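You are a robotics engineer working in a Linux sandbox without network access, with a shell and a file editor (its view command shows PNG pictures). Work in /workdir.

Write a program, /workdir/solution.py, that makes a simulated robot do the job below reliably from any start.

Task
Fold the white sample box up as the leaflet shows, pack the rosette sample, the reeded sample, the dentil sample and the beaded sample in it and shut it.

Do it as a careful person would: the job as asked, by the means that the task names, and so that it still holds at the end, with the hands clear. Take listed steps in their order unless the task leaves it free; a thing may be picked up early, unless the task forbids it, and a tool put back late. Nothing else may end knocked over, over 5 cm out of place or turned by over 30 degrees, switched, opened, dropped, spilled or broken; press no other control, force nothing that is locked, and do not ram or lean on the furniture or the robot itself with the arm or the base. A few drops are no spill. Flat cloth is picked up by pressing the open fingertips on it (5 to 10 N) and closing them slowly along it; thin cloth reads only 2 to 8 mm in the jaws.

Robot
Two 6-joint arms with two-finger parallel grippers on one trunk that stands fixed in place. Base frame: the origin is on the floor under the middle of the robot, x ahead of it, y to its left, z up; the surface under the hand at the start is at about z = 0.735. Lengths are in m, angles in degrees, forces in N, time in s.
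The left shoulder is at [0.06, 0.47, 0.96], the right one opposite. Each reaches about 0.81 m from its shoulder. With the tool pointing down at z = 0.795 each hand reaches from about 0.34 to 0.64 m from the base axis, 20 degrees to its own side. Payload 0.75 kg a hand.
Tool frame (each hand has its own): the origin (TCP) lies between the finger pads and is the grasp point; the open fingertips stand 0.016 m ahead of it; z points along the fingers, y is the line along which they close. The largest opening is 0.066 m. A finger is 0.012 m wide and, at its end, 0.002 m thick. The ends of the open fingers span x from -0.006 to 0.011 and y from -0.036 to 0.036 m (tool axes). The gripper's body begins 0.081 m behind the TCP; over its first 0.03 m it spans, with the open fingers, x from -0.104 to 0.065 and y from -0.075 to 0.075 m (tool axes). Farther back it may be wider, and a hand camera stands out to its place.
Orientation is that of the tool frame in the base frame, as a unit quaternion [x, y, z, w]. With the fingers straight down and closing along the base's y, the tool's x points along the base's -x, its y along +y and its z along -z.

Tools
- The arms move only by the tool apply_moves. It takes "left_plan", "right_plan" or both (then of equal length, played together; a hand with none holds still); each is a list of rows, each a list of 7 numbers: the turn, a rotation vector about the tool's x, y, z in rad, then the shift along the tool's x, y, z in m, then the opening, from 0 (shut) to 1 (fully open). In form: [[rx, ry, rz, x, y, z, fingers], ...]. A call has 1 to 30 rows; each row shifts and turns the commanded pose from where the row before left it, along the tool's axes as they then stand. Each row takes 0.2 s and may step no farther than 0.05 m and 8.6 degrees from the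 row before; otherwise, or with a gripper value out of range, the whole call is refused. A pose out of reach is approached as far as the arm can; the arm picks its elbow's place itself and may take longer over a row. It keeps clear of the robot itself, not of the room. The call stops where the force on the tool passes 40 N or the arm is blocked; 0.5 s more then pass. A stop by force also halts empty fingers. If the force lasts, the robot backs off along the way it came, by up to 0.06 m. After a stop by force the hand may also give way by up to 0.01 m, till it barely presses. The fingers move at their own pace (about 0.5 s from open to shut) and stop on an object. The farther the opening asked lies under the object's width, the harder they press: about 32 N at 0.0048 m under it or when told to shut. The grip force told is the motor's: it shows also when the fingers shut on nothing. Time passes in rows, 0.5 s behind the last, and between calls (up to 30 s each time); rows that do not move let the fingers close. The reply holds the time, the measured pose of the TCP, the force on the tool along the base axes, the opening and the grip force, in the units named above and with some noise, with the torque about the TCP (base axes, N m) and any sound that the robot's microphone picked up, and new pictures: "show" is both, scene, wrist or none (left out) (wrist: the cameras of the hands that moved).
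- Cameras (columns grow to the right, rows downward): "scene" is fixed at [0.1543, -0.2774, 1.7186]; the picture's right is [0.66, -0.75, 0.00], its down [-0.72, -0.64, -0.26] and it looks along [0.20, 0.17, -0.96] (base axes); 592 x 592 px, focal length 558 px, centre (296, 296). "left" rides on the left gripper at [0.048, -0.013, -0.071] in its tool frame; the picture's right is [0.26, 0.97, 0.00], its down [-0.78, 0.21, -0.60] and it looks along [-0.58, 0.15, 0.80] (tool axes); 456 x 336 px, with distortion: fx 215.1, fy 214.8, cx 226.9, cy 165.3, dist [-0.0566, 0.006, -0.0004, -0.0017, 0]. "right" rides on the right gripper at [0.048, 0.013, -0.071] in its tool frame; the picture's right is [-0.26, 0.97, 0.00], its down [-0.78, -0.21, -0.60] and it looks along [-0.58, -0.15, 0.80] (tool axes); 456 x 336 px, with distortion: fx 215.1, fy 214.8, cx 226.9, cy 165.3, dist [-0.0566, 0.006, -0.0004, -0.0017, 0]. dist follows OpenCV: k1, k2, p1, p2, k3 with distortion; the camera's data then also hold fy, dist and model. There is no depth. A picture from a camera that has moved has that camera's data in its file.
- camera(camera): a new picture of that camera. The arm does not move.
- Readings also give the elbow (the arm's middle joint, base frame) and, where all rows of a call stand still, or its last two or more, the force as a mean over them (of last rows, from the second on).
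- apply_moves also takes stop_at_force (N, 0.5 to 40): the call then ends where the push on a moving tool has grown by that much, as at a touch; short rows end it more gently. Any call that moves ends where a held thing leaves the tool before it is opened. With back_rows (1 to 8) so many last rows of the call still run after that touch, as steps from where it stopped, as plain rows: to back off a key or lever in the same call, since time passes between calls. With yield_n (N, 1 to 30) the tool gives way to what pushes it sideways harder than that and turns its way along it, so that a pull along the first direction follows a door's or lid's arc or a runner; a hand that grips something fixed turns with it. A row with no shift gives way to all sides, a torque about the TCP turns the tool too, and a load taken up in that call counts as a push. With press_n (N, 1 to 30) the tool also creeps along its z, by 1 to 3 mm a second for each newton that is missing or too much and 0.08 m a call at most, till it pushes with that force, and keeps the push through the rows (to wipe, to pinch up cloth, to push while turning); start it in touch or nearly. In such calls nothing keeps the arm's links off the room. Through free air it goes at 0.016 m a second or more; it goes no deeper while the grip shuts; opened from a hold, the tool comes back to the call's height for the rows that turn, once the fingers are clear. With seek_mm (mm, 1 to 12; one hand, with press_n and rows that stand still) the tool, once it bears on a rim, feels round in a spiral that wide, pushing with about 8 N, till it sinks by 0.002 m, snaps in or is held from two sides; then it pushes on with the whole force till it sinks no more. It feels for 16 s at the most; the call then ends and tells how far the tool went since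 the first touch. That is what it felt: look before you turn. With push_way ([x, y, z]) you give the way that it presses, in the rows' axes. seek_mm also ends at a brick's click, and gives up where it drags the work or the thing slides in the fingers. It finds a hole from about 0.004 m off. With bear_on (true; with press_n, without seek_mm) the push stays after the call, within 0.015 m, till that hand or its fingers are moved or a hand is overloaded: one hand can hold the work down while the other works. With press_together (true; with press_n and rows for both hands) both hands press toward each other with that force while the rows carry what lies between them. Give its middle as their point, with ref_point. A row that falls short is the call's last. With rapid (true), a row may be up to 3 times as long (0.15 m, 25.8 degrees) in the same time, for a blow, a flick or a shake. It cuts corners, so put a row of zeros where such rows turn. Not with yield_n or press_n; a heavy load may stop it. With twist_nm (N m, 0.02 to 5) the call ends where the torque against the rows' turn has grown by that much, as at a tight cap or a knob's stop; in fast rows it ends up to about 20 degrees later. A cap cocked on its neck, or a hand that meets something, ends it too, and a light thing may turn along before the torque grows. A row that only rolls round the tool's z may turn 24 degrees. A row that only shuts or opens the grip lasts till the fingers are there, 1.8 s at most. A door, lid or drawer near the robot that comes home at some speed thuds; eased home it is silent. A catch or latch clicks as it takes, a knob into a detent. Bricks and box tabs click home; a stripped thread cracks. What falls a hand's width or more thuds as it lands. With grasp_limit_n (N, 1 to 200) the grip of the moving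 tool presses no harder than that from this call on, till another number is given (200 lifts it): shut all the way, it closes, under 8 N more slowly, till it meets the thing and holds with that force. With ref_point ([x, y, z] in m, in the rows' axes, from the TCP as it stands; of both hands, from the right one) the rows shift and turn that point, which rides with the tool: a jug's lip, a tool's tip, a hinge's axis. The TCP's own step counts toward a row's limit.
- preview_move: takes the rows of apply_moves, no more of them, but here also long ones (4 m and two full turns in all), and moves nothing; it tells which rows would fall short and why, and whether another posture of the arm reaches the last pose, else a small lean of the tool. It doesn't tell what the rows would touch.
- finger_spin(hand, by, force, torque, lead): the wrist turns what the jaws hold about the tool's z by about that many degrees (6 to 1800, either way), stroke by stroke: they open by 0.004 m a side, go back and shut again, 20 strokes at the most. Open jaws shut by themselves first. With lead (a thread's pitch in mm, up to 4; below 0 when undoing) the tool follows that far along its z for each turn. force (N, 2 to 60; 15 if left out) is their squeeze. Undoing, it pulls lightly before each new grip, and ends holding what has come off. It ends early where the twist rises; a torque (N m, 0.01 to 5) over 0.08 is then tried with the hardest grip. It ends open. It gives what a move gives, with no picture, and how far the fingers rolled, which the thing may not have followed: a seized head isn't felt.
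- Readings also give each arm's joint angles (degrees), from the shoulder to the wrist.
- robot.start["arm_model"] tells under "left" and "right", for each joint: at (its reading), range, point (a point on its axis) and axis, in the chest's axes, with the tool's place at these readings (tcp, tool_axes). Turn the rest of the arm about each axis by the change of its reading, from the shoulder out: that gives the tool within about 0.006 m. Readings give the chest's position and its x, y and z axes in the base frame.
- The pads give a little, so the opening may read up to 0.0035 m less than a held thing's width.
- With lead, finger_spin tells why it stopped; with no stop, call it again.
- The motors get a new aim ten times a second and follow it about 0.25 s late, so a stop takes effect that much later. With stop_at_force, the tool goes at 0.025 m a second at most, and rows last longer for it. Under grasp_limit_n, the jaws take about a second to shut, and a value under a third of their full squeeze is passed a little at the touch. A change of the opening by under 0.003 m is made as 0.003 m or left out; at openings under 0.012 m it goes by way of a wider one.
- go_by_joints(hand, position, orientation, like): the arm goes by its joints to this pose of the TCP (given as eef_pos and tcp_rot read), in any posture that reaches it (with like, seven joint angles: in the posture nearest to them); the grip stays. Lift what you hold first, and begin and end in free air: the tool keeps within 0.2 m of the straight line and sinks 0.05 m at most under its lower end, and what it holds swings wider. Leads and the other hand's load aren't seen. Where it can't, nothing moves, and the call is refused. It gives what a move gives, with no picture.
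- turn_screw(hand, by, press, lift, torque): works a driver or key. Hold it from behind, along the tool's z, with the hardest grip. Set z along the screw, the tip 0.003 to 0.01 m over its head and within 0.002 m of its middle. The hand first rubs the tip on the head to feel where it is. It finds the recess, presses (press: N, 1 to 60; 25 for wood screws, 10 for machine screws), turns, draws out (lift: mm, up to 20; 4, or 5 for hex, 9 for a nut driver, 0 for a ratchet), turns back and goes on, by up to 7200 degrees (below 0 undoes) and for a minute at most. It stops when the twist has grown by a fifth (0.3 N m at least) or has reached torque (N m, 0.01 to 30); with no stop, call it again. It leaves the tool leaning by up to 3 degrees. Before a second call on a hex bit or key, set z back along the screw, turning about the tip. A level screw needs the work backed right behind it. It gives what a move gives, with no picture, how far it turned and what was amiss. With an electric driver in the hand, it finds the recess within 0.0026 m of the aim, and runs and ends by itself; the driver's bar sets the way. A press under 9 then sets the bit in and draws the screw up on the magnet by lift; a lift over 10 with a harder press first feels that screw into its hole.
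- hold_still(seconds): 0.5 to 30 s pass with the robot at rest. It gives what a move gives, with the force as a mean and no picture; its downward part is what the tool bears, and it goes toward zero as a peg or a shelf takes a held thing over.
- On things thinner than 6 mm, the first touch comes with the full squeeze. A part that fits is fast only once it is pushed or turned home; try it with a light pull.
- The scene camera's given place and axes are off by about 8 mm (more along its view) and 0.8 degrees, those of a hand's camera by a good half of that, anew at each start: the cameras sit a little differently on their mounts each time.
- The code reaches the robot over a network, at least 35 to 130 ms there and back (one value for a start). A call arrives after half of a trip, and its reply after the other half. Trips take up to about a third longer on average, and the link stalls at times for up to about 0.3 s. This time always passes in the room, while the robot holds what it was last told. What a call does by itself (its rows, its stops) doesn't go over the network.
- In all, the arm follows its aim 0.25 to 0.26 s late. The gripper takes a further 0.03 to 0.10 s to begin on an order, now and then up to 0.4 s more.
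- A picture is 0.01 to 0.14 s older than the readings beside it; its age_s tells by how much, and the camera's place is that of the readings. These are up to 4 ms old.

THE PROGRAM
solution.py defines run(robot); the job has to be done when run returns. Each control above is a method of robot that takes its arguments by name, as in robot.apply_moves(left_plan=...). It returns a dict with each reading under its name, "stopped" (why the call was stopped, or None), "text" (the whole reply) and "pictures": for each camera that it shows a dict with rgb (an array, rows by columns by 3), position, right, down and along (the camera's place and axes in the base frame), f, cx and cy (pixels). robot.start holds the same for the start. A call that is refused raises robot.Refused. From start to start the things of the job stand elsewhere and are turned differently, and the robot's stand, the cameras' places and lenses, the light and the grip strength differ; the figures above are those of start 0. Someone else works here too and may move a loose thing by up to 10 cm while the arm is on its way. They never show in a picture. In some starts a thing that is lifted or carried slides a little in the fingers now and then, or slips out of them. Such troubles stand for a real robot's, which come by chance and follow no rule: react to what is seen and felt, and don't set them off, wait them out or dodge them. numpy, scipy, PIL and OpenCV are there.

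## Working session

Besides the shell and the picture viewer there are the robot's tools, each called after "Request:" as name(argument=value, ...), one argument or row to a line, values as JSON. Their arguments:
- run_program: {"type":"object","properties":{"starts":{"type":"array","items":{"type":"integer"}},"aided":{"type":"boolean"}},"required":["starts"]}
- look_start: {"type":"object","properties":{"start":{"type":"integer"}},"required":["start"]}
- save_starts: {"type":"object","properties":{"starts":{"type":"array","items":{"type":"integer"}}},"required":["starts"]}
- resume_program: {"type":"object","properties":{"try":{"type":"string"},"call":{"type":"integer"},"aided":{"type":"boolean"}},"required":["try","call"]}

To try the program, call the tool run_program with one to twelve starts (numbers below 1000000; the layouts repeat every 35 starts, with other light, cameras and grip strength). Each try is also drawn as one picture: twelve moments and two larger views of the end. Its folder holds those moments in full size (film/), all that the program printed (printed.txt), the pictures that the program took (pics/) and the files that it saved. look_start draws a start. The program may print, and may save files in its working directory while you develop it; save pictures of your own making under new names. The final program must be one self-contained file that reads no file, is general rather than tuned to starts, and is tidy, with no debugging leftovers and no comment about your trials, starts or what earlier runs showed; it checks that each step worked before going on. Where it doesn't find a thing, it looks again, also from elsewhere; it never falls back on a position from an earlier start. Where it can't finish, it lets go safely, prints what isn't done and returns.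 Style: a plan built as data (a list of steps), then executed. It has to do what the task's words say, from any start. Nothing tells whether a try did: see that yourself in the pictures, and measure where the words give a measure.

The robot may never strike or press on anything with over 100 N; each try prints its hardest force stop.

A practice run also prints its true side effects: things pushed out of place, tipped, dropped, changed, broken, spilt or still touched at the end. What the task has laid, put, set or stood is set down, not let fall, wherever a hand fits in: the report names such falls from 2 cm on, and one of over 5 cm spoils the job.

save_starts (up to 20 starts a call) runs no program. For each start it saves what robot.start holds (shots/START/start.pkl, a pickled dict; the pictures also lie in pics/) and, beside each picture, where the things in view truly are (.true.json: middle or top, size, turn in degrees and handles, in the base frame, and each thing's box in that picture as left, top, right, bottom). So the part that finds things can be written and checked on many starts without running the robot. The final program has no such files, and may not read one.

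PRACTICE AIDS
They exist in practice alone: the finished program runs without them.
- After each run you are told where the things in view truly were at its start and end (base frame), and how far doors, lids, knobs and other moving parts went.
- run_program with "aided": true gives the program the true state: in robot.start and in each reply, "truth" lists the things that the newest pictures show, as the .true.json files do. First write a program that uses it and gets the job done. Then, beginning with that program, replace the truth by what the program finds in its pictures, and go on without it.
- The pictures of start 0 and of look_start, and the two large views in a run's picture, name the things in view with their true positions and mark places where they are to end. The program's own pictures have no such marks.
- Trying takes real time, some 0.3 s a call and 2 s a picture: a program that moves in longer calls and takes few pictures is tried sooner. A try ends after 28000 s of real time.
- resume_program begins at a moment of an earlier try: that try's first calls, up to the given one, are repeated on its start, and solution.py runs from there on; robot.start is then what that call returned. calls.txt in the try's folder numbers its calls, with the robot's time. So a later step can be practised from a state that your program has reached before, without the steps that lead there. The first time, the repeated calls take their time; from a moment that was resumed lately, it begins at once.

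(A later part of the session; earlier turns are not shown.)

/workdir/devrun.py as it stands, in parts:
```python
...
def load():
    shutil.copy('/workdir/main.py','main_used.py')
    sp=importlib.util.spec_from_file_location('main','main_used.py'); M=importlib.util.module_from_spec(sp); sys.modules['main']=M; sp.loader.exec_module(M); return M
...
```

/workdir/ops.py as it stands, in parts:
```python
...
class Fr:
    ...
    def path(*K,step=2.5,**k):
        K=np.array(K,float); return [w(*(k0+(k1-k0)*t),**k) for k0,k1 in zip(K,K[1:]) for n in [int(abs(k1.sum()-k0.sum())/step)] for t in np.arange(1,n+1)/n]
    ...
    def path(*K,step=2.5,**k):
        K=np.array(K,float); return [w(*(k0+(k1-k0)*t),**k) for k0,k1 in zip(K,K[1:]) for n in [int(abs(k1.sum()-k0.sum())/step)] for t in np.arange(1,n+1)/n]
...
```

View /workdir/runs/040_start6/film/10_1619s.png

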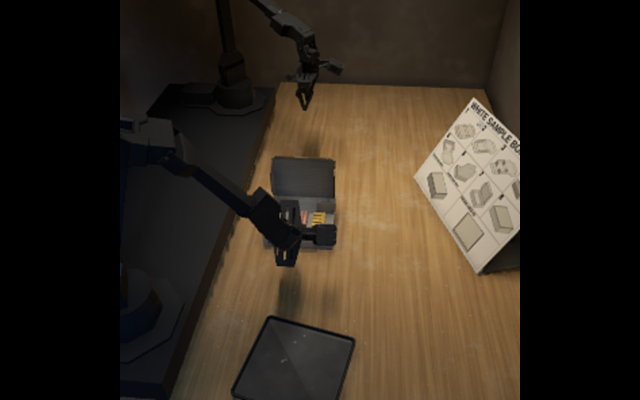

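```bash
cd /workdir; for r in 029 034 035; do d=$(ls -d runs/${r}_*|head -1); echo "#### $d"; tail -45 $d/log.txt | cut -c1-200; done
```

```text
#### runs/029_start12
restored /workdir/runs/028_start12/state.pkl
start l 3 e [-0.5 -1.  -1.4] F [-2  1 -7] op 0.0 18.1 | 0.349 -0.067 y1 rs=90 rfe=90 fw=89 wt=91 iw=88 rbe=86 bw=41 ls=89 lfe=90 lbe=87 llw=92 rlw=88 lf=66
(70, 4) l 4 e [-1.1 -2.4 -0.6] F [-1  3 -8] op 0.0 17.6 | 0.349 -0.067 y1 rs=90 rfe=90 fw=89 wt=91 iw=88 rbe=88 bw=71 ls=89 lfe=90 lbe=88 llw=92 l=2 rlw=88 lf=61
(89, 15) l 5 e [-0.5 -0.1 -1.7] F [-8 12  5] op 0.0 18.2 | 0.349 -0.067 y1 t1 rs=90 rfe=90 fw=89 wt=91 iw=88 rbe=90 bw=90 ls=89 lfe=90 lbe=90 llw=92 l=9 rlw=88 lf=61
(89, 40) l 6 e [ 1.2  0.7 -2.6] F [0 5 7] op 0.0243 0.2 | 0.349 -0.067 y1 rs=90 rfe=90 fw=89 wt=91 iw=88 rbe=90 bw=91 ls=89 lfe=90 lbe=90 llw=92 l=38 rlw=88 lf=61
(89, 62) l 7 e [ 0.8  2.2 -3.7] F [-6 11  7] op 0.0622 0.7 | 0.349 -0.068 y1 rs=90 rfe=90 fw=89 wt=91 iw=88 rbe=90 bw=90 ls=89 lfe=90 lbe=90 llw=92 l=62 rlw=88 lf=61
lift r 8 e [-3.4 -3.9 -1.6] F [-1 -1 -9] op 0.0 17.4 | 0.349 -0.068 y0 rs=90 rfe=90 fw=89 wt=91 iw=88 rbe=90 bw=90 ls=89 lfe=90 lbe=90 llw=92 l=62 rlw=88 lf=61
ready r 12 e [-0.5 -0.4 -0.7] F [1 1 5] op 0.0 17.7 | 0.348 -0.069 y0 rs=90 rfe=90 fw=89 wt=91 iw=88 rbe=90 bw=90 ls=89 lfe=90 lbe=90 llw=92 l=62 rlw=88 lf=61
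tucked r 13 e [-0.4  0.6  0.5] F [ -9 -10   6] op 0.0 16.7 | 0.349 -0.065 y1 rs=90 rfe=90 fw=89 wt=91 iw=88 rbe=89 bw=85 ls=89 lfe=90 lbe=89 llw=92 l=73 rlw=88 lf=89
tucked l 13 e [ 0.9  1.2 -3.8] F [-6 10  8] op 0.0625 0.8 | 0.349 -0.065 y1 rs=90 rfe=90 fw=89 wt=91 iw=88 rbe=89 bw=85 ls=89 lfe=90 lbe=89 llw=92 l=73 rlw=88 lf=89
in l 14 e [ 1.2  3.2 -6.2] F [-7 14  6] op 0.0592 0.0 | 0.350 -0.063 y1 rs=90 rfe=90 fw=89 wt=91 iw=88 rbe=89 bw=87 ls=89 lfe=90 lbe=89 llw=91 l=88 rlw=88 lf=90
in r 14 e [-2.6 -1.3 -2.3] F [-3 -3  5] op 0.0 17.3 | 0.350 -0.063 y1 rs=90 rfe=90 fw=89 wt=91 iw=88 rbe=89 bw=87 ls=89 lfe=90 lbe=89 llw=91 l=88 rlw=88 lf=90
away r 15 e [-2.  -0.1 -2. ] F [ 9  4 -7] op 0.0 17.3 | 0.349 -0.064 y1 rs=89 rfe=90 fw=89 wt=91 iw=88 rbe=89 bw=87 ls=89 lfe=90 lbe=89 llw=91 l=88 rlw=88 lf=90
down l 16 e [-0.3  2.2 -2.3] F [-10  16  15] op 0.0563 0.0 | 0.349 -0.064 y1 rs=90 rfe=90 fw=89 wt=91 iw=88 rbe=90 bw=91 ls=90 lfe=90 lbe=90 llw=91 l=92 rlw=88 lf=88
press r 19 e [-2.3 -2.7 -4.7] F [-2 -1 11] op 0.0 16.8 | 0.349 -0.065 y1 rs=90 rfe=90 fw=89 wt=91 iw=88 rbe=90 bw=91 ls=90 lfe=90 lbe=90 llw=91 l=92 rlw=88 lf=88
lift l 20 e [-0.2  4.  -5.6] F [-1  1 -7] op 0.0565 0.1 | 0.349 -0.065 y1 rs=90 rfe=90 fw=89 wt=91 iw=88 rbe=90 bw=90 ls=90 lfe=90 lbe=90 llw=91 l=93 rlw=88 lf=88
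lift r 22 e [-1.6  0.5 -0.5] F [-1  0 -8] op 0.0 16.9 | 0.348 -0.067 y1 rs=90 rfe=90 fw=89 wt=91 iw=88 rbe=90 bw=88 ls=90 lfe=90 lbe=90 llw=91 l=94 rlw=88 lf=85
lift r 23 e [-0.8 -1.   3.2] F [ 0  2 -7] op 0.0 17.3 | 0.348 -0.067 y1 rs=90 rfe=90 fw=89 wt=91 iw=88 rbe=90 bw=88 ls=90 lfe=90 lbe=90 llw=91 l=94 rlw=88 lf=85
rest l 24 e [1.2 0.8 6.2] F [ 3 -5 -1] op 0.0565 0.2 | 0.348 -0.067 y1 rs=90 rfe=90 fw=89 wt=91 iw=88 rbe=90 bw=88 ls=90 lfe=90 lbe=90 llw=91 l=94 rlw=88 lf=85
#### runs/034_start12
restored /workdir/runs/032_start12/state.pkl
lift r 1 e [ 0.6  1.1 -6. ] F [-1  0 -8] op 0.0 12.6 | 0.349 -0.062 y0 rs=90 rfe=90 fw=89 wt=91 iw=88 rbe=86 bw=32 ls=89 lfe=90 lbe=87 llw=83 rlw=77 lf=59
press r 4 e [ 2.4  5.6 -0.2] F [-5 -3 18] op 0.0 11.9 | 0.349 -0.062 y0 rs=90 rfe=90 fw=89 wt=91 iw=88 rbe=86 bw=32 ls=89 lfe=90 lbe=87 llw=83 rlw=77 lf=59
start l 6 e [ 1.8 -1.3  1.8] F [-8  4  6] op 0.0 17.9 | 0.349 -0.062 y0 rs=90 rfe=90 fw=89 wt=91 iw=88 rbe=86 bw=32 ls=89 lfe=90 lbe=87 llw=83 rlw=76 lf=59
[55.  3. 62.] l 8 e [ 0.8 -0.6  0.3] F [ 0  2 -9] op 0.0 17.9 | 0.349 -0.062 y0 rs=90 rfe=90 fw=89 wt=91 iw=88 rbe=87 bw=56 ls=89 lfe=90 lbe=87 llw=83 rlw=76 lf=59
slid l 9 e [ 0.6 -0.9  3.5] F [-7  7  6] op 0.0 18.0 | 0.349 -0.062 y0 rs=90 rfe=90 fw=89 wt=91 iw=88 rbe=87 bw=56 ls=89 lfe=90 lbe=87 llw=83 l=2 rlw=76 lf=59
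(70, 4) l 10 e [ 0.  -0.2  0.2] F [-1  2 -9] op 0.0 18.0 | 0.349 -0.062 y0 rs=90 rfe=90 fw=89 wt=91 iw=88 rbe=88 bw=70 ls=89 lfe=90 lbe=87 llw=83 l=2 rlw=76 lf=59
(89, 15) l 11 e [2.8 0.9 0.2] F [-8 12  5] op 0.0 18.1 | 0.349 -0.062 y0 rs=90 rfe=90 fw=89 wt=91 iw=88 rbe=90 bw=90 ls=89 lfe=90 lbe=87 llw=83 l=10 rlw=76 lf=59
(89, 40) l 12 e [ 3.3 -0.   1.5] F [1 2 7] op 0.0245 0.8 | 0.349 -0.062 y0 rs=90 rfe=90 fw=89 wt=91 iw=88 rbe=90 bw=90 ls=89 lfe=90 lbe=87 llw=83 l=36 rlw=76 lf=59
STOP stopped in row 8 (left hand): the force on the tool passed its limit at 40 N (the readings are from after the stop); the commanded pose is now the mea
(89, 62) l 13 e [ 0.  0. -0.] F [ 3 -2  0] op 0.0617 0.5 | 0.354 -0.068 y-1 rs=89 rfe=90 fw=89 wt=92 iw=88 rbe=97 bw=91 ls=90 lfe=90 lbe=87 llw=83 l=40 rlw=76 lf=59
lift r 14 e [10.7  4.9 14.2] F [-1  1 -8] op 0.0 12.3 | 0.354 -0.068 y-1 rs=89 rfe=90 fw=89 wt=92 iw=88 rbe=92 bw=91 ls=90 lfe=90 lbe=87 llw=83 l=40 rlw=76 lf=59
look r 16 e [ 9.   3.4 13.5] F [10  5 -8] op 0.0 12.2 | 0.354 -0.068 y-1 rs=89 rfe=90 fw=89 wt=92 iw=88 rbe=91 bw=91 ls=90 lfe=90 lbe=91 llw=83 l=40 rlw=76 lf=59
ready r 19 e [-0.6  0.4 -0.8] F [2 0 5] op 0.0 12.2 | 0.354 -0.068 y-1 rs=89 rfe=90 fw=89 wt=92 iw=88 rbe=91 bw=90 ls=90 lfe=90 lbe=91 llw=83 l=40 rlw=76 lf=59
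86 r 21 e [-3.1 -0.3 -2.6] F [ 1 -5  6] op 0.0 12.2 | 0.352 -0.067 y-2 rs=89 rfe=90 fw=89 wt=92 iw=88 rbe=90 bw=90 ls=90 lfe=90 lbe=90 llw=83 l=41 rlw=76 lf=87
108 r 22 e [-2.5 -0.8 -0.5] F [ -9 -12   6] op 0.0 11.8 | 0.353 -0.067 y-2 rs=89 rfe=90 fw=89 wt=92 iw=88 rbe=90 bw=90 ls=90 lfe=90 lbe=90 llw=83 l=42 rlw=76 lf=105
tucked l 22 e [-0.3 -0.2  0.3] F [-1  3  1] op 0.0585 0.1 | 0.353 -0.067 y-2 rs=89 rfe=90 fw=89 wt=92 iw=88 rbe=90 bw=90 ls=90 lfe=90 lbe=90 llw=83 l=42 rlw=76 lf=105
in l 23 e [ 8.5 -1.6 18. ] F [-7 16 17] op 0.06 2.0 | 0.358 -0.081 y-1 rs=89 rfe=90 fw=89 wt=92 iw=88 rbe=90 bw=91 ls=90 lfe=90 lbe=90 llw=83 l=42 rlw=75 lf=110
in r 23 e [-5.1  2.3 -0.6] F [2 0 6] op 0.0 11.8 | 0.358 -0.081 y-1 rs=89 rfe=90 fw=89 wt=92 iw=88 rbe=90 bw=91 ls=90 lfe=90 lbe=90 llw=83 l=42 rlw=75 lf=110
in l 24 e [ 8.5 -3.6 22.9] F [-8 16 19] op 0.058 2.2 | 0.359 -0.087 y-1 rs=89 rfe=90 fw=89 wt=92 iw=88 rbe=90 bw=91 ls=89 lfe=90 lbe=90 llw=83 l=42 rlw=75 lf=63
in r 24 e [-3.6  3.6  1. ] F [2 0 5] op 0.0 12.5 | 0.359 -0.087 y-1 rs=89 rfe=90 fw=89 wt=92 iw=88 rbe=90 bw=91 ls=89 lfe=90 lbe=90 llw=83 l=42 rlw=75 lf=63
in2 l 25 e [ 9.3 -5.6 26.9] F [-7 18 21] op 0.0578 1.8 | 0.359 -0.091 y-1 rs=89 rfe=90 fw=89 wt=92 iw=88 rbe=90 bw=91 ls=89 lfe=90 lbe=90 llw=83 l=42 rlw=75 lf=63
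away r 26 e [-5.4  2.3 -0.3] F [10  5 -8] op 0.0 13.1 | 0.359 -0.091 y-1 rs=89 rfe=90 fw=89 wt=92 iw=88 rbe=90 bw=91 ls=89 lfe=90 lbe=90 llw=83 l=42 rlw=75 lf=63
down l 27 e [ 9.1 -7.1 33.8] F [-11  24  28] op 0.055 0.7 | 0.359 -0.093 y-1 rs=89 rfe=90 fw=89 wt=92 iw=88 rbe=92 bw=91 ls=89 lfe=90 lbe=92 llw=83 l=42 rlw=75 lf=63
lift l 30 e [ 0.7  2.8 -0.1] F [ 7 -8 -5] op 0.0583 0.0 | 0.354 -0.161 y0 rs=89 rfe=90 fw=89 wt=91 iw=88 rbe=87 bw=57 ls=89 lfe=90 lbe=92 llw=83 l=24 rlw=75 lf=63
rest l 31 e [1.4 0.9 6.6] F [ 5 -5 -4] op 0.0583 0.0 | 0.355 -0.162 y0 rs=89 rfe=90 fw=89 wt=91 iw=88 rbe=87 bw=57 ls=89 lfe=90 lbe=92 llw=83 l=24 rlw=75 lf=63
#### runs/035_start12
87 l 7 e [ 3.5  1.4 -4.3] F [17 -7 -4] op 0.002 23.0 | 0.351 -0.059 y-1 rs=90 rfe=90 fw=89 wt=91 iw=88 rbe=86 bw=41 ls=89 lfe=90 lbe=87 rlw=85 lf=21
125 l 8 e [ 4.7  1.2 -3.1] F [16 -7 -6] op 0.002 23.5 | 0.351 -0.059 y-1 rs=90 rfe=90 fw=89 wt=91 iw=88 rbe=86 bw=41 ls=89 lfe=90 lbe=87 rlw=124 lf=-7
162 l 9 e [ 7.6  3.8 -3.7] F [10 -4 -4] op 0.0045 23.3 | 0.351 -0.059 y-1 rs=90 rfe=90 fw=89 wt=91 iw=88 rbe=86 bw=41 ls=89 lfe=90 lbe=87 l=-4 rlw=148 lf=-19
back l 11 e [ 0.3  1.2 -2. ] F [-12   8   2] op 0.002 23.1 | 0.350 -0.059 y-1 rs=90 rfe=90 fw=89 wt=91 iw=88 rbe=86 bw=45 ls=89 lfe=90 lbe=87 l=-3 rlw=98 lf=-3
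free l 13 e [-0.9 -1.6 -2.9] F [13 -8 -4] op 0.0163 0.1 | 0.350 -0.059 y-1 rs=90 rfe=90 fw=89 wt=91 iw=88 rbe=86 bw=42 ls=89 lfe=90 lbe=87 l=-2 rlw=88 lf=-3
{1: -1, -1: np.float64(32.241612951291046)}
grip l 16 e [-0.2 -0.5  1.5] F [-7  9  8] op 0.002 22.6 | 0.350 -0.059 y-1 rs=90 rfe=90 fw=89 wt=91 iw=88 rbe=86 bw=43 ls=89 lfe=90 lbe=87 rlw=88 lf=-3
44 l 17 e [-1.1 -1.2  1.6] F [-9  7  0] op 0.0022 23.5 | 0.351 -0.059 y-1 rs=90 rfe=90 fw=89 wt=91 iw=88 rbe=86 bw=44 ls=89 lfe=90 lbe=87 llw=38 rlw=88 lf=-3
87 l 18 e [ 0.1 -1.1  0.9] F [-10   9   5] op 0.002 23.2 | 0.351 -0.059 y-1 rs=90 rfe=90 fw=89 wt=91 iw=88 rbe=86 bw=39 ls=89 lfe=90 lbe=87 llw=84 l=5 rlw=88 lf=-3
125 l 19 e [ 1.4 -0.8  1.1] F [-9 10  7] op 0.002 22.6 | 0.351 -0.059 y-1 rs=90 rfe=90 fw=89 wt=91 iw=88 rbe=86 bw=38 ls=89 lfe=90 lbe=87 llw=121 l=5 rlw=88 lf=-3
162 l 20 e [1.  0.6 1.3] F [1 0 6] op 0.003 22.8 | 0.351 -0.059 y-1 rs=90 rfe=90 fw=89 wt=91 iw=88 rbe=86 bw=38 ls=89 lfe=90 lbe=87 llw=150 rlw=88 lf=-22
back l 22 e [ 1.8 -0.1  0.4] F [ 9 -4 -2] op 0.002 23.2 | 0.351 -0.059 y0 rs=90 rfe=90 fw=89 wt=91 iw=88 rbe=86 bw=40 ls=89 lfe=90 lbe=87 llw=97 l=2 rlw=88 lf=-3
free l 24 e [-0.6 -1.2 -1.1] F [ 7 -9 -4] op 0.0163 0.1 | 0.351 -0.059 y0 rs=90 rfe=90 fw=89 wt=91 iw=88 rbe=86 bw=40 ls=89 lfe=90 lbe=87 llw=90 rlw=88 lf=-3
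27.00580792261572
grip l 27 e [ 2.2 -2.6 -0. ] F [-1  2  4] op 0.0155 0.2 | 0.351 -0.059 y0 rs=90 rfe=90 fw=89 wt=91 iw=88 rbe=86 bw=40 ls=89 lfe=90 lbe=87 llw=90 rlw=88 lf=-3
30 l 28 e [ 0.4 -2.2  0.8] F [-10   7   1] op 0.0027 11.1 | 0.351 -0.059 y0 rs=90 rfe=90 fw=89 wt=91 iw=88 rbe=86 bw=38 ls=89 lfe=90 lbe=87 llw=90 rlw=88 lf=24
63 l 29 e [ 0.6 -1.   0.5] F [-10  12   1] op 0.0025 10.8 | 0.351 -0.059 y0 rs=90 rfe=90 fw=89 wt=91 iw=88 rbe=86 bw=35 ls=89 lfe=90 lbe=87 llw=90 rlw=88 lf=59
92 l 30 e [ 1.  -0.1 -0. ] F [-10  17   2] op 0.0025 10.5 | 0.351 -0.059 y0 rs=90 rfe=90 fw=89 wt=91 iw=88 rbe=86 bw=32 ls=89 lfe=90 lbe=87 llw=90 rlw=88 lf=90
back l 32 e [ 0.9 -1.4 -1.2] F [ 12 -13  -2] op 0.0022 10.1 | 0.351 -0.059 y0 rs=90 rfe=90 fw=89 wt=91 iw=88 rbe=86 bw=35 ls=89 lfe=90 lbe=87 llw=90 rlw=88 lf=55
free l 34 e [-1.3 -0.5 -0.4] F [ 0  0 -8] op 0.0203 0.0 | 0.351 -0.059 y0 rs=90 rfe=90 fw=89 wt=91 iw=88 rbe=86 bw=35 ls=89 lfe=90 lbe=87 llw=90 rlw=88 lf=52
 l 36 e [ 3.4 -2.8 -1. ] F [11 -9  1] op 0.066 0.1 | 0.351 -0.059 y0 rs=90 rfe=90 fw=89 wt=91 iw=88 rbe=86 bw=35 ls=89 lfe=90 lbe=87 llw=90 rlw=88 lf=52
lift r 37 e [-1.7  0.5 -7. ] F [-1  1 -8] op 0.0 12.5 | 0.348 -0.062 y-1 rs=90 rfe=90 fw=89 wt=91 iw=88 rbe=86 bw=36 ls=89 lfe=90 lbe=87 llw=90 rlw=88 lf=52
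press r 40 e [ 3.4  4.7 -0.2] F [-4 -3 16] op 0.0 11.9 | 0.348 -0.062 y-1 rs=90 rfe=90 fw=89 wt=91 iw=88 rbe=86 bw=36 ls=89 lfe=90 lbe=87 llw=90 rlw=88 lf=52
start l 42 e [-0.8 -1.1  1.8] F [-8  5  6] op 0.0 18.5 | 0.348 -0.062 y-1 rs=90 rfe=90 fw=89 wt=91 iw=88 rbe=86 bw=36 ls=89 lfe=90 lbe=87 llw=90 rlw=88 lf=52
[55.  3. 62.] l 44 e [ 1.8 -3.1  2. ] F [ 0  2 -9] op 0.0 18.1 | 0.348 -0.062 y-1 rs=90 rfe=90 fw=89 wt=91 iw=88 rbe=87 bw=57 ls=89 lfe=90 lbe=87 llw=90 rlw=88 lf=52
slid l 45 e [ 0.9 -2.2  1.7] F [-6  7  5] op 0.0 17.9 | 0.348 -0.062 y-1 rs=90 rfe=90 fw=89 wt=91 iw=88 rbe=87 bw=56 ls=89 lfe=90 lbe=87 llw=90 l=2 rlw=88 lf=52
(70, 4) l 46 e [ 0.2 -2.5 -1. ] F [-1  2 -9] op 0.0 18.1 | 0.348 -0.062 y-1 rs=90 rfe=90 fw=89 wt=91 iw=88 rbe=88 bw=71 ls=89 lfe=90 lbe=88 llw=90 l=2 rlw=88 lf=52
(89, 15) l 47 e [ 0.7  0.5 -1.9] F [-8 12  4] op 0.0 17.9 | 0.348 -0.062 y-1 t1 rs=90 rfe=90 fw=89 wt=91 iw=88 rbe=90 bw=90 ls=89 lfe=90 lbe=90 llw=90 l=10 rlw=88 lf=52
(89, 40) l 48 e [ 1.8  0.2 -0.5] F [-2  6  7] op 0.0245 0.8 | 0.348 -0.062 y-1 rs=90 rfe=90 fw=89 wt=92 iw=87 rbe=90 bw=91 ls=90 lfe=90 lbe=90 llw=90 l=37 rlw=88 lf=52
(89, 62) l 49 e [ 1.5  0.1 -2.4] F [-6 10  7] op 0.0622 0.3 | 0.348 -0.062 y-1 rs=90 rfe=90 fw=89 wt=93 iw=86 rbe=90 bw=90 ls=90 lfe=90 lbe=90 llw=90 l=62 rlw=88 lf=52
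lift r 50 e [-0.9 -0.9 -6.2] F [ -1  -3 -10] op 0.0 12.1 | 0.348 -0.063 y-1 rs=90 rfe=90 fw=89 wt=93 iw=86 rbe=90 bw=90 ls=90 lfe=90 lbe=90 llw=90 l=62 rlw=88 lf=51
look r 52 e [ 1.2  1.  -2.2] F [ 9  6 -9] op 0.0 12.3 | 0.348 -0.063 y-1 rs=90 rfe=90 fw=89 wt=93 iw=86 rbe=90 bw=90 ls=90 lfe=90 lbe=90 llw=90 l=62 rlw=88 lf=49
ready r 56 e [-0.7  0.  -0.1] F [1 0 5] op 0.0 11.7 | 0.348 -0.064 y-1 rs=90 rfe=90 fw=89 wt=93 iw=86 rbe=90 bw=90 ls=90 lfe=90 lbe=90 llw=89 l=62 rlw=88 lf=49
82 r 58 e [-0.5 -0.4 -0.8] F [-8 -9  6] op 0.0 12.6 | 0.348 -0.063 y-1 rs=90 rfe=90 fw=89 wt=93 iw=86 rbe=89 bw=88 ls=90 lfe=90 lbe=89 llw=89 l=67 rlw=88 lf=70
108 r 59 e [-0.5 -2.6 -2.3] F [ -8 -14   6] op 0.0 12.5 | 0.348 -0.063 y-1 rs=90 rfe=90 fw=89 wt=93 iw=86 rbe=89 bw=84 ls=90 lfe=90 lbe=89 llw=89 l=72 rlw=88 lf=89
tucked l 59 e [ 1.5 -0.8 -2.6] F [-2  7  6] op 0.0617 0.0 | 0.348 -0.063 y-1 rs=90 rfe=90 fw=89 wt=93 iw=86 rbe=89 bw=84 ls=90 lfe=90 lbe=89 llw=89 l=72 rlw=88 lf=89
in l 60 e [ 1.7  2.9 -2.7] F [-9 16  9] op 0.059 0.1 | 0.348 -0.060 y-1 rs=90 rfe=90 fw=89 wt=93 iw=86 rbe=89 bw=86 ls=90 lfe=90 lbe=89 llw=88 l=78 rlw=88 lf=84
in r 60 e [ 1.  -0.6 -1.3] F [ 2 -6  8] op 0.0 12.5 | 0.348 -0.060 y-1 rs=90 rfe=90 fw=89 wt=93 iw=86 rbe=89 bw=86 ls=90 lfe=90 lbe=89 llw=88 l=78 rlw=88 lf=84
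in l 61 e [ 2.4  1.2 -2.2] F [-8 15  8] op 0.0592 0.1 | 0.349 -0.060 y-1 rs=90 rfe=90 fw=89 wt=92 iw=87 rbe=90 bw=89 ls=90 lfe=90 lbe=90 llw=88 l=80 rlw=88 lf=95
in r 61 e [-0.7 -0.4 -0.5] F [ 1 -1  4] op 0.0 12.5 | 0.349 -0.060 y-1 rs=90 rfe=90 fw=89 wt=92 iw=87 rbe=90 bw=89 ls=90 lfe=90 lbe=90 llw=88 l=80 rlw=88 lf=95
in2 l 62 e [ 2.8  1.3 -4.8] F [-7 13  7] op 0.0565 0.6 | 0.349 -0.062 y0 rs=90 rfe=90 fw=89 wt=92 iw=87 rbe=89 bw=87 ls=90 lfe=90 lbe=89 llw=88 l=90 rlw=88 lf=89
away r 63 e [-2.  -1.8 -0.5] F [ 8  5 -9] op 0.0 12.3 | 0.349 -0.062 y0 rs=90 rfe=90 fw=89 wt=92 iw=87 rbe=89 bw=87 ls=90 lfe=90 lbe=89 llw=88 l=91 rlw=88 lf=88
down l 64 e [ 0.9  0.5 -2.4] F [-9 16 10] op 0.0563 0.2 | 0.347 -0.062 y0 rs=90 rfe=90 fw=90 wt=92 iw=88 rbe=90 bw=90 ls=90 lfe=90 lbe=90 llw=88 l=93 rlw=88 lf=86
lift l 67 e [ 3.   0.1 -5.8] F [-2 -1 -8] op 0.0563 0.1 | 0.347 -0.061 y0 rs=90 rfe=90 fw=90 wt=92 iw=88 rbe=89 bw=88 ls=90 lfe=90 lbe=89 llw=88 l=95 rlw=88 lf=83
rest l 68 e [ 5.8 -1.5  2.3] F [ 3 -5 -3] op 0.0563 0.0 | 0.347 -0.061 y0 rs=90 rfe=90 fw=90 wt=92 iw=88 rbe=89 bw=88 ls=90 lfe=90 lbe=89 llw=88 l=95 rlw=88 lf=83
```

```bash
cd /workdir; ls runs/040_start6/views | tr '\n' ' '; cat t10.py; cat t9.py; cat dv.py; python3 - <<'E'
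import sys,pickle,glob
sys.path.insert(0,'/workdir')
import main as M
for f in sorted(glob.glob('runs/040_start6/state/*.pkl')):
    i,n,T,job=pickle.load(open(f,'rb'))
    print(i,n,{''.join(w[0] for w in k.split()):round(v) for k,v in job.box.angles.items()}, (job.box.pose*[1e3,1e3,1]).round(1), T['box']['centre'])
E
```

```text
0390_box.pkl 0400_box.pkl 0414_box.pkl 0427_box.pkl 0443_box.pkl 0454_box.pkl 0486_box.pkl 0490_box.pkl 0508_box.pkl 0514_box.pkl 0533_box.pkl 0537_box.pkl 0545_box.pkl 0565_box.pkl 0571_box.pkl 0589_box.pkl 0595_box.pkl 0609_box.pkl 0615_box.pkl 0630_box.pkl 0635_box.pkl 0638_rosette.pkl 0641_rosette.pkl 0661_box.pkl 0664_reeded.pkl 0667_reeded.pkl 0686_box.pkl 0689_dentil.pkl 0692_dentil.pkl 0712_box.pkl 0715_beaded.pkl 0718_beaded.pkl 0740_box.pkl 0753_box.pkl 0784_box.pkl 0787_box.pkl 0797_box.pkl 0800_tray.pkl 0812_tray.pkl "offline box reading over saved views"
from dv import *
import re
for run in sys.argv[1].split(','):
  for d in sorted(glob.glob(f'runs/{run}*')):
    log=open(d+'/log.txt').read(); g=re.findall(r'gauge \[(.*)\]',log); g=np.array(g[-1].split(),float)*[1e-3,1e-3,1] if g else pickle.load(open(sorted(glob.glob(d+'/state/*'))[0],'rb'))[3].gauge
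    lo,hi=map(int,sys.argv[2].split('-')) if sys.argv[2:] else (0,9999)
    for f in sorted(glob.glob(d+'/views/*_box.pkl')):
        n=int(f.split('/')[-1][:4])
        if not lo<=n<=hi: continue
        vs,T,bx,doubt=loadviews(f); v=vs[0]; b=M.Bench.__new__(M.Bench); a=dict(bx[1]); a['inner wall']=a.get('inner wall',0)+a.pop('wall top',0)
        t=truebox(T); t=t.folded({'inner wall':t['inner wall']+t['wall top']})
        for k in doubt:
            if 'side' in k and a.get(k,0)>60: a.update({k[:-4]+e+' ear':-10 for e in('front','back')})
        if 'inner wall' in doubt: doubt['inner wall']=(0,180)
        b.box=M.Box(*bx[0],a); t0=time.time(); b.loose=doubt; fit=b.read_box(vs); e=fit.box.pose-t.pose-g; e[2]=M.wrap(e[2])
        e=np.r_[e*[1e3,1e3,1],[fit.box[k]-t[k] for k in doubt]]
        if np.abs(e).max()>float(sys.argv[3] if sys.argv[3:] else 2) or fit.agreement<.8: print(d[5:],n,v.hand.side[0],fit.matched,round(fit.agreement,2),e.round(1),list(doubt),round(time.time()-t0,1))
from dv import *
ims=[]
for a in sys.argv[1:]:
    r,n=a.split(':'); f=glob.glob(f'runs/{r}*/views/{int(n):04d}_box.pkl')[0]
    vs,T,bx,doubt=loadviews(f); b=M.Bench.__new__(M.Bench); b.box=M.Box(*bx[0],bx[1]); b.loose=doubt
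    fit=b.read_box(vs); print(a,fit.matched,round(fit.agreement,2),fit.box.pose,{k:round(fit.box[k]) for k in doubt},{n:(round(fit.box[n]),x['now']) for n,x in T.items() if 'now' in x and abs(x['now']-fit.box[n])>4})
    for v in vs: ims+=[overlay(v,fit.box,v.camera,sc=1.3),cv2.resize(labels(v),None,fx=1.3,fy=1.3)]
mosaic(ims,2)
"dev helpers for offline vision"
import pickle,json,glob,sys,time,numpy as np,cv2
import main as M
np.set_printoptions(precision=3,suppress=True,linewidth=170)
class Fake:
    def __init__(s,start): s.start=start
def labels(v):
    im=np.clip(v.colour*[163,124,79],0,255).astype(np.uint8); o=(im*.6).astype(np.uint8)
    o[v.card]+=np.uint8([0,0,100]); o[v.wood]+=np.uint8([0,60,0])
    for p in np.rint(v.edges).astype(int): o[p[1],p[0]]=(255,255,0)
    return o[...,::-1].copy()
def overlay(v,box,cam=None,sc=2,im=None):
    cam=cam or v.camera
    im=np.clip(v.colour*[163,124,79],0,255).astype(np.uint8)[...,::-1] if im is None else im
    im=cv2.resize(im,None,fx=sc,fy=sc,interpolation=cv2.INTER_CUBIC)
    for p in np.rint((v.edges+.5)*sc-.5).astype(int): im[p[1],p[0]]=(0,255,255)
    for p in cam.silhouette(box)[1]: cv2.circle(im,tuple(int(x) for x in np.rint((p+.5)*sc-.5)),1,(255,0,0),-1)
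    return im
def mosaic(ims,cols,out='/tmp/t.png',sc=1):
    H=max(i.shape[0] for i in ims);W=max(i.shape[1] for i in ims); m=np.zeros((-(-len(ims)//cols)*H,cols*W,3),np.uint8)
    for k,i in enumerate(ims): m[k//cols*H:k//cols*H+i.shape[0],k%cols*W:k%cols*W+i.shape[1]]=i
    cv2.imwrite(out,cv2.resize(m,None,fx=sc,fy=sc,interpolation=cv2.INTER_AREA))
def truth0(k):
    T={}
    for c in('scene','left','right'):
        for t in json.load(open(f'/workdir/shots/{k}/pics/000_{c}.true.json'))['things']: T[t['name']]=t
    return T
class FH:
    def __init__(s,k,side,joints,true,mount):
        s.arm=M.Arm(pickle.load(open(f'/workdir/shots/{k%35}/start.pkl','rb')),side); s.j=joints; s.true=s.arm.corrected(np.r_[true,np.zeros(6)]) if isinstance(true,np.ndarray) else true; s.mount=mount; s.side=side
    def joints(s): return s.j
def loadview(f):
    raw,h,T,fresh,*more=pickle.load(open(f,'rb')); k=int(f.split('start')[1].split('/')[0].split('_')[0])
    return M.View(raw,h and FH(k,*h)),T,fresh,more
def loadviews(f):
    v,T,fresh,(bx,doubt,*more)=loadview(f); k=int(f.split('start')[1].split('/')[0].split('_')[0])
    return [M.View(raw,FH(k,*h)) for raw,h in (more[0] if more else [])]+[v],T,bx,doubt
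def truebox(T,ang={}):
    t=T['box']; return M.Box(*t['centre'][:2],t['yaw'],{**ang,**{n:x['now'] for n,x in T.items() if 'now' in x}})
def rgb(v): return np.clip(v.colour*[163,124,79],0,255).astype(np.uint8)[...,::-1].copy()
def jlog(run):
    f=open(run+'/joints.pkl','rb'); L=[]
    while True:
        try: L.append(pickle.load(f))
        except EOFError: return L
def calviews(run):
    "views taken while calibrating, as lists per series"
    k=int(run.split('start')[1]); rig=M.Rig(Fake(pickle.load(open(f'/workdir/shots/{k%35}/start.pkl','rb')))); out=[]; last=-99
    files=[f for f in sorted(glob.glob(run+'/pics/*.png')) if 'scene' not in f and '/000_' not in f]
    for f,(n,fr,hs) in zip(files,[x for x in jlog(run) if x[1][-1]=='picture']):
        if fr[-2]=='calibrate':
            i=int('right' in f); h=(rig.left,rig.right)[i]; d=hs[i]
            p=json.load(open(f[:-3]+'json')); p['rgb']=cv2.imread(f)[...,::-1]; h.joints=lambda d=d:d['q']; v=M.View(p,h); v.raw=p; v.d=d
            if n-last>12: out.append([])
            out[-1].append(v); last=n
    return rig,out
13 384 {'ls': 82, 'rs': 81, 'lfe': 87, 'lbe': 87, 'rfe': 87, 'rbe': 87, 'iw': 66} [353.8  -4.5   0.4] [0.357, -0.006, 0.737]
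13 424 {'ls': 92, 'rs': 91, 'lfe': 87, 'lbe': 88, 'rfe': 91, 'rbe': 90, 'iw': 65, 'fw': 44} [ 3.515e+02 -3.100e+00  2.000e-01] [0.359, 0.01, 0.736]
14 414 {'ls': 92, 'rs': 91, 'lfe': 87, 'lbe': 88, 'rfe': 91, 'rbe': 90, 'iw': 65, 'fw': 44} [ 3.515e+02 -3.100e+00  2.000e-01] [0.357, -0.005, 0.736]
14 454 {'ls': 91, 'rs': 92, 'lfe': 88, 'lbe': 88, 'rfe': 91, 'rbe': 92, 'iw': 90, 'fw': 49} [ 3.558e+02 -1.040e+01  3.000e-01] [0.36, -0.012, 0.736]
15 466 {'ls': 91, 'rs': 92, 'lfe': 90, 'lbe': 88, 'rfe': 90, 'rbe': 92, 'iw': 180, 'fw': 90} [ 3.558e+02 -1.040e+01  3.000e-01] [0.361, -0.012, 0.736]
16 486 {'ls': 92, 'rs': 93, 'lfe': 90, 'lbe': 89, 'rfe': 90, 'rbe': 94, 'iw': 180, 'fw': 90} [ 3.565e+02 -8.500e+00 -1.000e-01] [0.361, -0.01, 0.736]
17 533 {'ls': 93, 'rs': 92, 'lfe': 90, 'lbe': 89, 'rfe': 90, 'rbe': 94, 'iw': 180, 'fw': 91, 'bw': 0, 'lf': 18} [ 3.507e+02 -6.340e+01 -3.000e-01] [0.356, -0.065, 0.737]
18 565 {'ls': 92, 'rs': 93, 'lfe': 90, 'lbe': 89, 'rfe': 90, 'rbe': 93, 'iw': 180, 'fw': 90, 'bw': 42, 'lf': 25} [353.4 -61.6  -0.5] [0.358, -0.063, 0.736]
19 589 {'ls': 92, 'rs': 93, 'lfe': 90, 'lbe': 89, 'rfe': 90, 'rbe': 93, 'iw': 180, 'fw': 92, 'bw': 40, 'lf': 0, 'rlw': 94} [ 3.538e+02 -6.110e+01  1.000e-01] [0.358, -0.061, 0.736]
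20 609 {'ls': 92, 'rs': 93, 'lfe': 90, 'lbe': 89, 'rfe': 90, 'rbe': 93, 'iw': 180, 'fw': 91, 'bw': 40, 'lf': 0, 'rlw': 95, 'llw': 93} [ 3.538e+02 -6.070e+01  1.000e-01] [0.358, -0.061, 0.736]
21 630 {'ls': 92, 'rs': 93, 'lfe': 90, 'lbe': 89, 'rfe': 90, 'rbe': 93, 'iw': 180, 'fw': 91, 'bw': 34, 'lf': 61, 'rlw': 94, 'llw': 93} [353.9 -60.4   0. ] [0.358, -0.061, 0.736]
22 658 {'ls': 91, 'rs': 94, 'lfe': 89, 'lbe': 89, 'rfe': 90, 'rbe': 94, 'iw': 180, 'fw': 90, 'bw': 35, 'lf': 60, 'rlw': 93, 'llw': 92} [ 3.526e+02 -6.080e+01  2.000e-01] [0.357, -0.063, 0.736]
23 683 {'ls': 92, 'rs': 94, 'lfe': 89, 'lbe': 89, 'rfe': 90, 'rbe': 94, 'iw': 180, 'fw': 92, 'bw': 34, 'lf': 58, 'rlw': 93, 'llw': 93} [ 3.527e+02 -6.220e+01  2.000e-01] [0.357, -0.063, 0.736]
24 709 {'ls': 92, 'rs': 94, 'lfe': 87, 'lbe': 89, 'rfe': 90, 'rbe': 93, 'iw': 180, 'fw': 93, 'bw': 35, 'lf': 57, 'rlw': 94, 'llw': 94} [352.2 -63.3   0.5] [0.357, -0.063, 0.736]
25 736 {'ls': 91, 'rs': 94, 'lfe': 85, 'lbe': 89, 'rfe': 90, 'rbe': 92, 'iw': 180, 'fw': 93, 'bw': 34, 'lf': 55, 'rlw': 92, 'llw': 94} [ 3.526e+02 -6.340e+01  2.000e-01] [0.357, -0.063, 0.736]
26 784 {'ls': 92, 'rs': 94, 'lfe': 88, 'lbe': 90, 'rfe': 87, 'rbe': 91, 'iw': 180, 'fw': 94, 'bw': 2, 'lf': 88, 'rlw': 93, 'llw': 83, 'l': 87} [356.2 -75.6   0.8] [0.36, -0.074, 0.736]
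27 797 {'ls': 93, 'rs': 97, 'lfe': 90, 'lbe': 90, 'rfe': 89, 'rbe': 89, 'iw': 180, 'fw': 95, 'bw': 1, 'lf': 88, 'rlw': 93, 'llw': 83, 'l': 81} [359.5  80.2  -0.4] [0.362, 0.082, 0.736]
```

```bash
cd /workdir; cat ed.py; cat mock2.py | head -80
```

```text
def sub(f,a,b,n=1):
    f='/workdir/src/'+f if '/' not in f else f
    s=open(f).read(); assert s.count(a)>=1,('missing',f,a[:60]); assert n==0 or s.count(a)==n,('many',s.count(a),a[:60]); open(f,'w').write(s.replace(a,b))
def cut(f,a,z,b):
    "replace from a up to (not including) z"
    f='/workdir/src/'+f if '/' not in f else f
    s=open(f).read(); i=s.index(a); j=s.index(z,i+1); open(f,'w').write(s[:i]+b+s[j:])
import sys,pickle,json,traceback,numpy as np
from scipy.spatial import cKDTree
import main as M
from dv import truth0
from mock import BODY,FING,NF
from kin import Arm,qof,R
def cloud(arm,q,op):
    p,Rm=arm.fk(q); F=FING+[0,op/2,0]; return p+np.vstack([F,F*[1,-1,1],BODY])@Rm.T
class Mock:
    class Refused(Exception): pass
    def __init__(s,k):
        s.start=pickle.load(open(f'/workdir/shots/{k}/start.pkl','rb')); s.o=dict(s.start); s.arm={h:Arm(s.start,h) for h in('left','right')}
        s.q={h:qof(s.start,h) for h in s.arm}; s.cloud={h:cloud(s.arm[h],s.q[h],.066) for h in s.arm}; s.n=0; s.t=0; s.pics=0; s.seen=set()
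        s.o['stopped']=None; s.o['text']=''
    def apply_moves(s,**kw):
        s.o=dict(s.o); s.n+=1; worst={}; plans={h:kw[h+'_plan'] for h in s.arm if kw.get(h+'_plan')}; P={h:s.arm[h].fk(s.q[h]) for h in plans}
        N=len(list(plans.values())[0]); assert N<=30; s.t+=.2*N+.5
        for i in range(N):
            for h,rows in plans.items():
                r=rows[i]; assert np.linalg.norm(r[3:6])<=.05 and np.linalg.norm(r[:3])<=np.radians(8.6) and 0<=r[6]<=1
                p,Rm=P[h]; P[h]=p,Rm=p+Rm@r[3:6],Rm@R.from_rotvec(r[:3]).as_matrix(); s.q[h],e=s.arm[h].ik(p,Rm,s.q[h])
                s.cloud[h]=C=cloud(s.arm[h],s.q[h],r[6]*.066); other=s.cloud['left' if h=='right' else 'right']
                d={'slab':np.maximum(C[:,0]-.18,C[:,2]-.833).min(),'table':C[NF:,2].min()-.735,'hands':cKDTree(other).query(C)[0].min()-.008,'leaflet':.61+.012-C[:,0].max(),
                   'limit':np.degrees(min((s.q[h]-s.arm[h].lim[:,0]).min(),(s.arm[h].lim[:,1]-s.q[h]).min()))/1e3+.006}
                if s.job.box['left side']>50: d['body-box']=cKDTree(s.job.box.rim(p)[0]).query(C[NF:])[0].min()
                for k,v in d.items(): worst[k]=min(v,worst.get(k,1))
                s.o[h+'_eef_pos']=list(p); s.o[h+'_opening']=r[6]*.066; s.o[h+'_joint angles']=list(np.insert(np.degrees(s.q[h]),2,0)); s.o[h+'_finger_force']=10
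        bad={k:round(v*1e3)-6*(k=='limit') for k,v in worst.items() if v<.012}
        if bad:
            fr=[f for f in traceback.extract_stack() if f.filename.endswith('main.py') and f.name not in('play','move','attempt','run')]
            key=(tuple(f.lineno for f in fr),tuple(bad))
            if key not in s.seen: s.seen.add(key); print(' ',s.name,list(plans),bad,[f'{f.name}:{f.lineno}' for f in fr][-3:])
        return s.o
    def go_by_joints(s,hand,like,position,**k):
        s.q[hand]=np.radians(np.delete(like,2)); s.o=dict(s.o); s.o[hand+'_joint angles']=like; s.o[hand+'_eef_pos']=position; s.cloud[hand]=cloud(s.arm[hand],s.q[hand],.066); return s.o
    def hold_still(s,seconds): s.n+=1; s.t+=seconds; return s.o
class J(M.Job):
    def picture(s,hand,way=None):
        if way: hand.travel(way,s.headroom)
        s.rig.robot.pics+=1
    def scene(s): return None
    def find_blank(s): t=T['white sample box']; s.box=M.Box(*t['centre'][:2],t['yaw'])
    def calibrate(s,n):
        for h in(s.left,s.right):
            s.park()
            for w in s.postures(h,n): s.picture(h,w)
        s.park()
    def read_box(s,views): return M.Fit(s.box,None,None,200,1)
    def lock_front(s):
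        w=s.rig.wait; s.rig.wait=lambda t:(setattr(s.rig,'clicks',s.rig.clicks+2),w(t)); super().lock_front(); s.rig.wait=w
    def check_grip(s,*a): pass
def ft(view,middle,span): return (job.tray if job.tray is not None else np.r_[T['sample tray']['centre'][:2],T['sample tray']['yaw']]),1
def fs(view,name,middle,span):
    t=T[name+' sample']; return np.r_[np.array(t['centre'][:2])-T['sample tray']['centre'][:2]+job.tray[:2],t['yaw']],1
M.find_tray,M.find_sample=ft,fs; M.SLACK=M.DROOP=np.zeros(6); M.SLACK_GAIN=0; M.STIFFNESS=1e9
for k in map(int,sys.argv[1].split(',')):
    T=truth0(k); r=Mock(k); job=r.job=J(r); job.rig.clicks=2
    if 'sample tray' not in T or len([n for n in T if n.endswith('sample')])<4: T={**truth0(12),**T}
    for step in M.PLAN[:int(sys.argv[2]) if sys.argv[2:] else None]:
        r.name=step.name
        try: getattr(job,step.action.__name__)(*step.arguments)
        except M.Trouble as e: print('  TROUBLE',step.name,e,[f'{f.name}:{f.lineno}' for f in traceback.extract_tb(e.__traceback__)][1:5])
    print(k,'calls',r.n,'pics',r.pics,'t',round(r.t))
```

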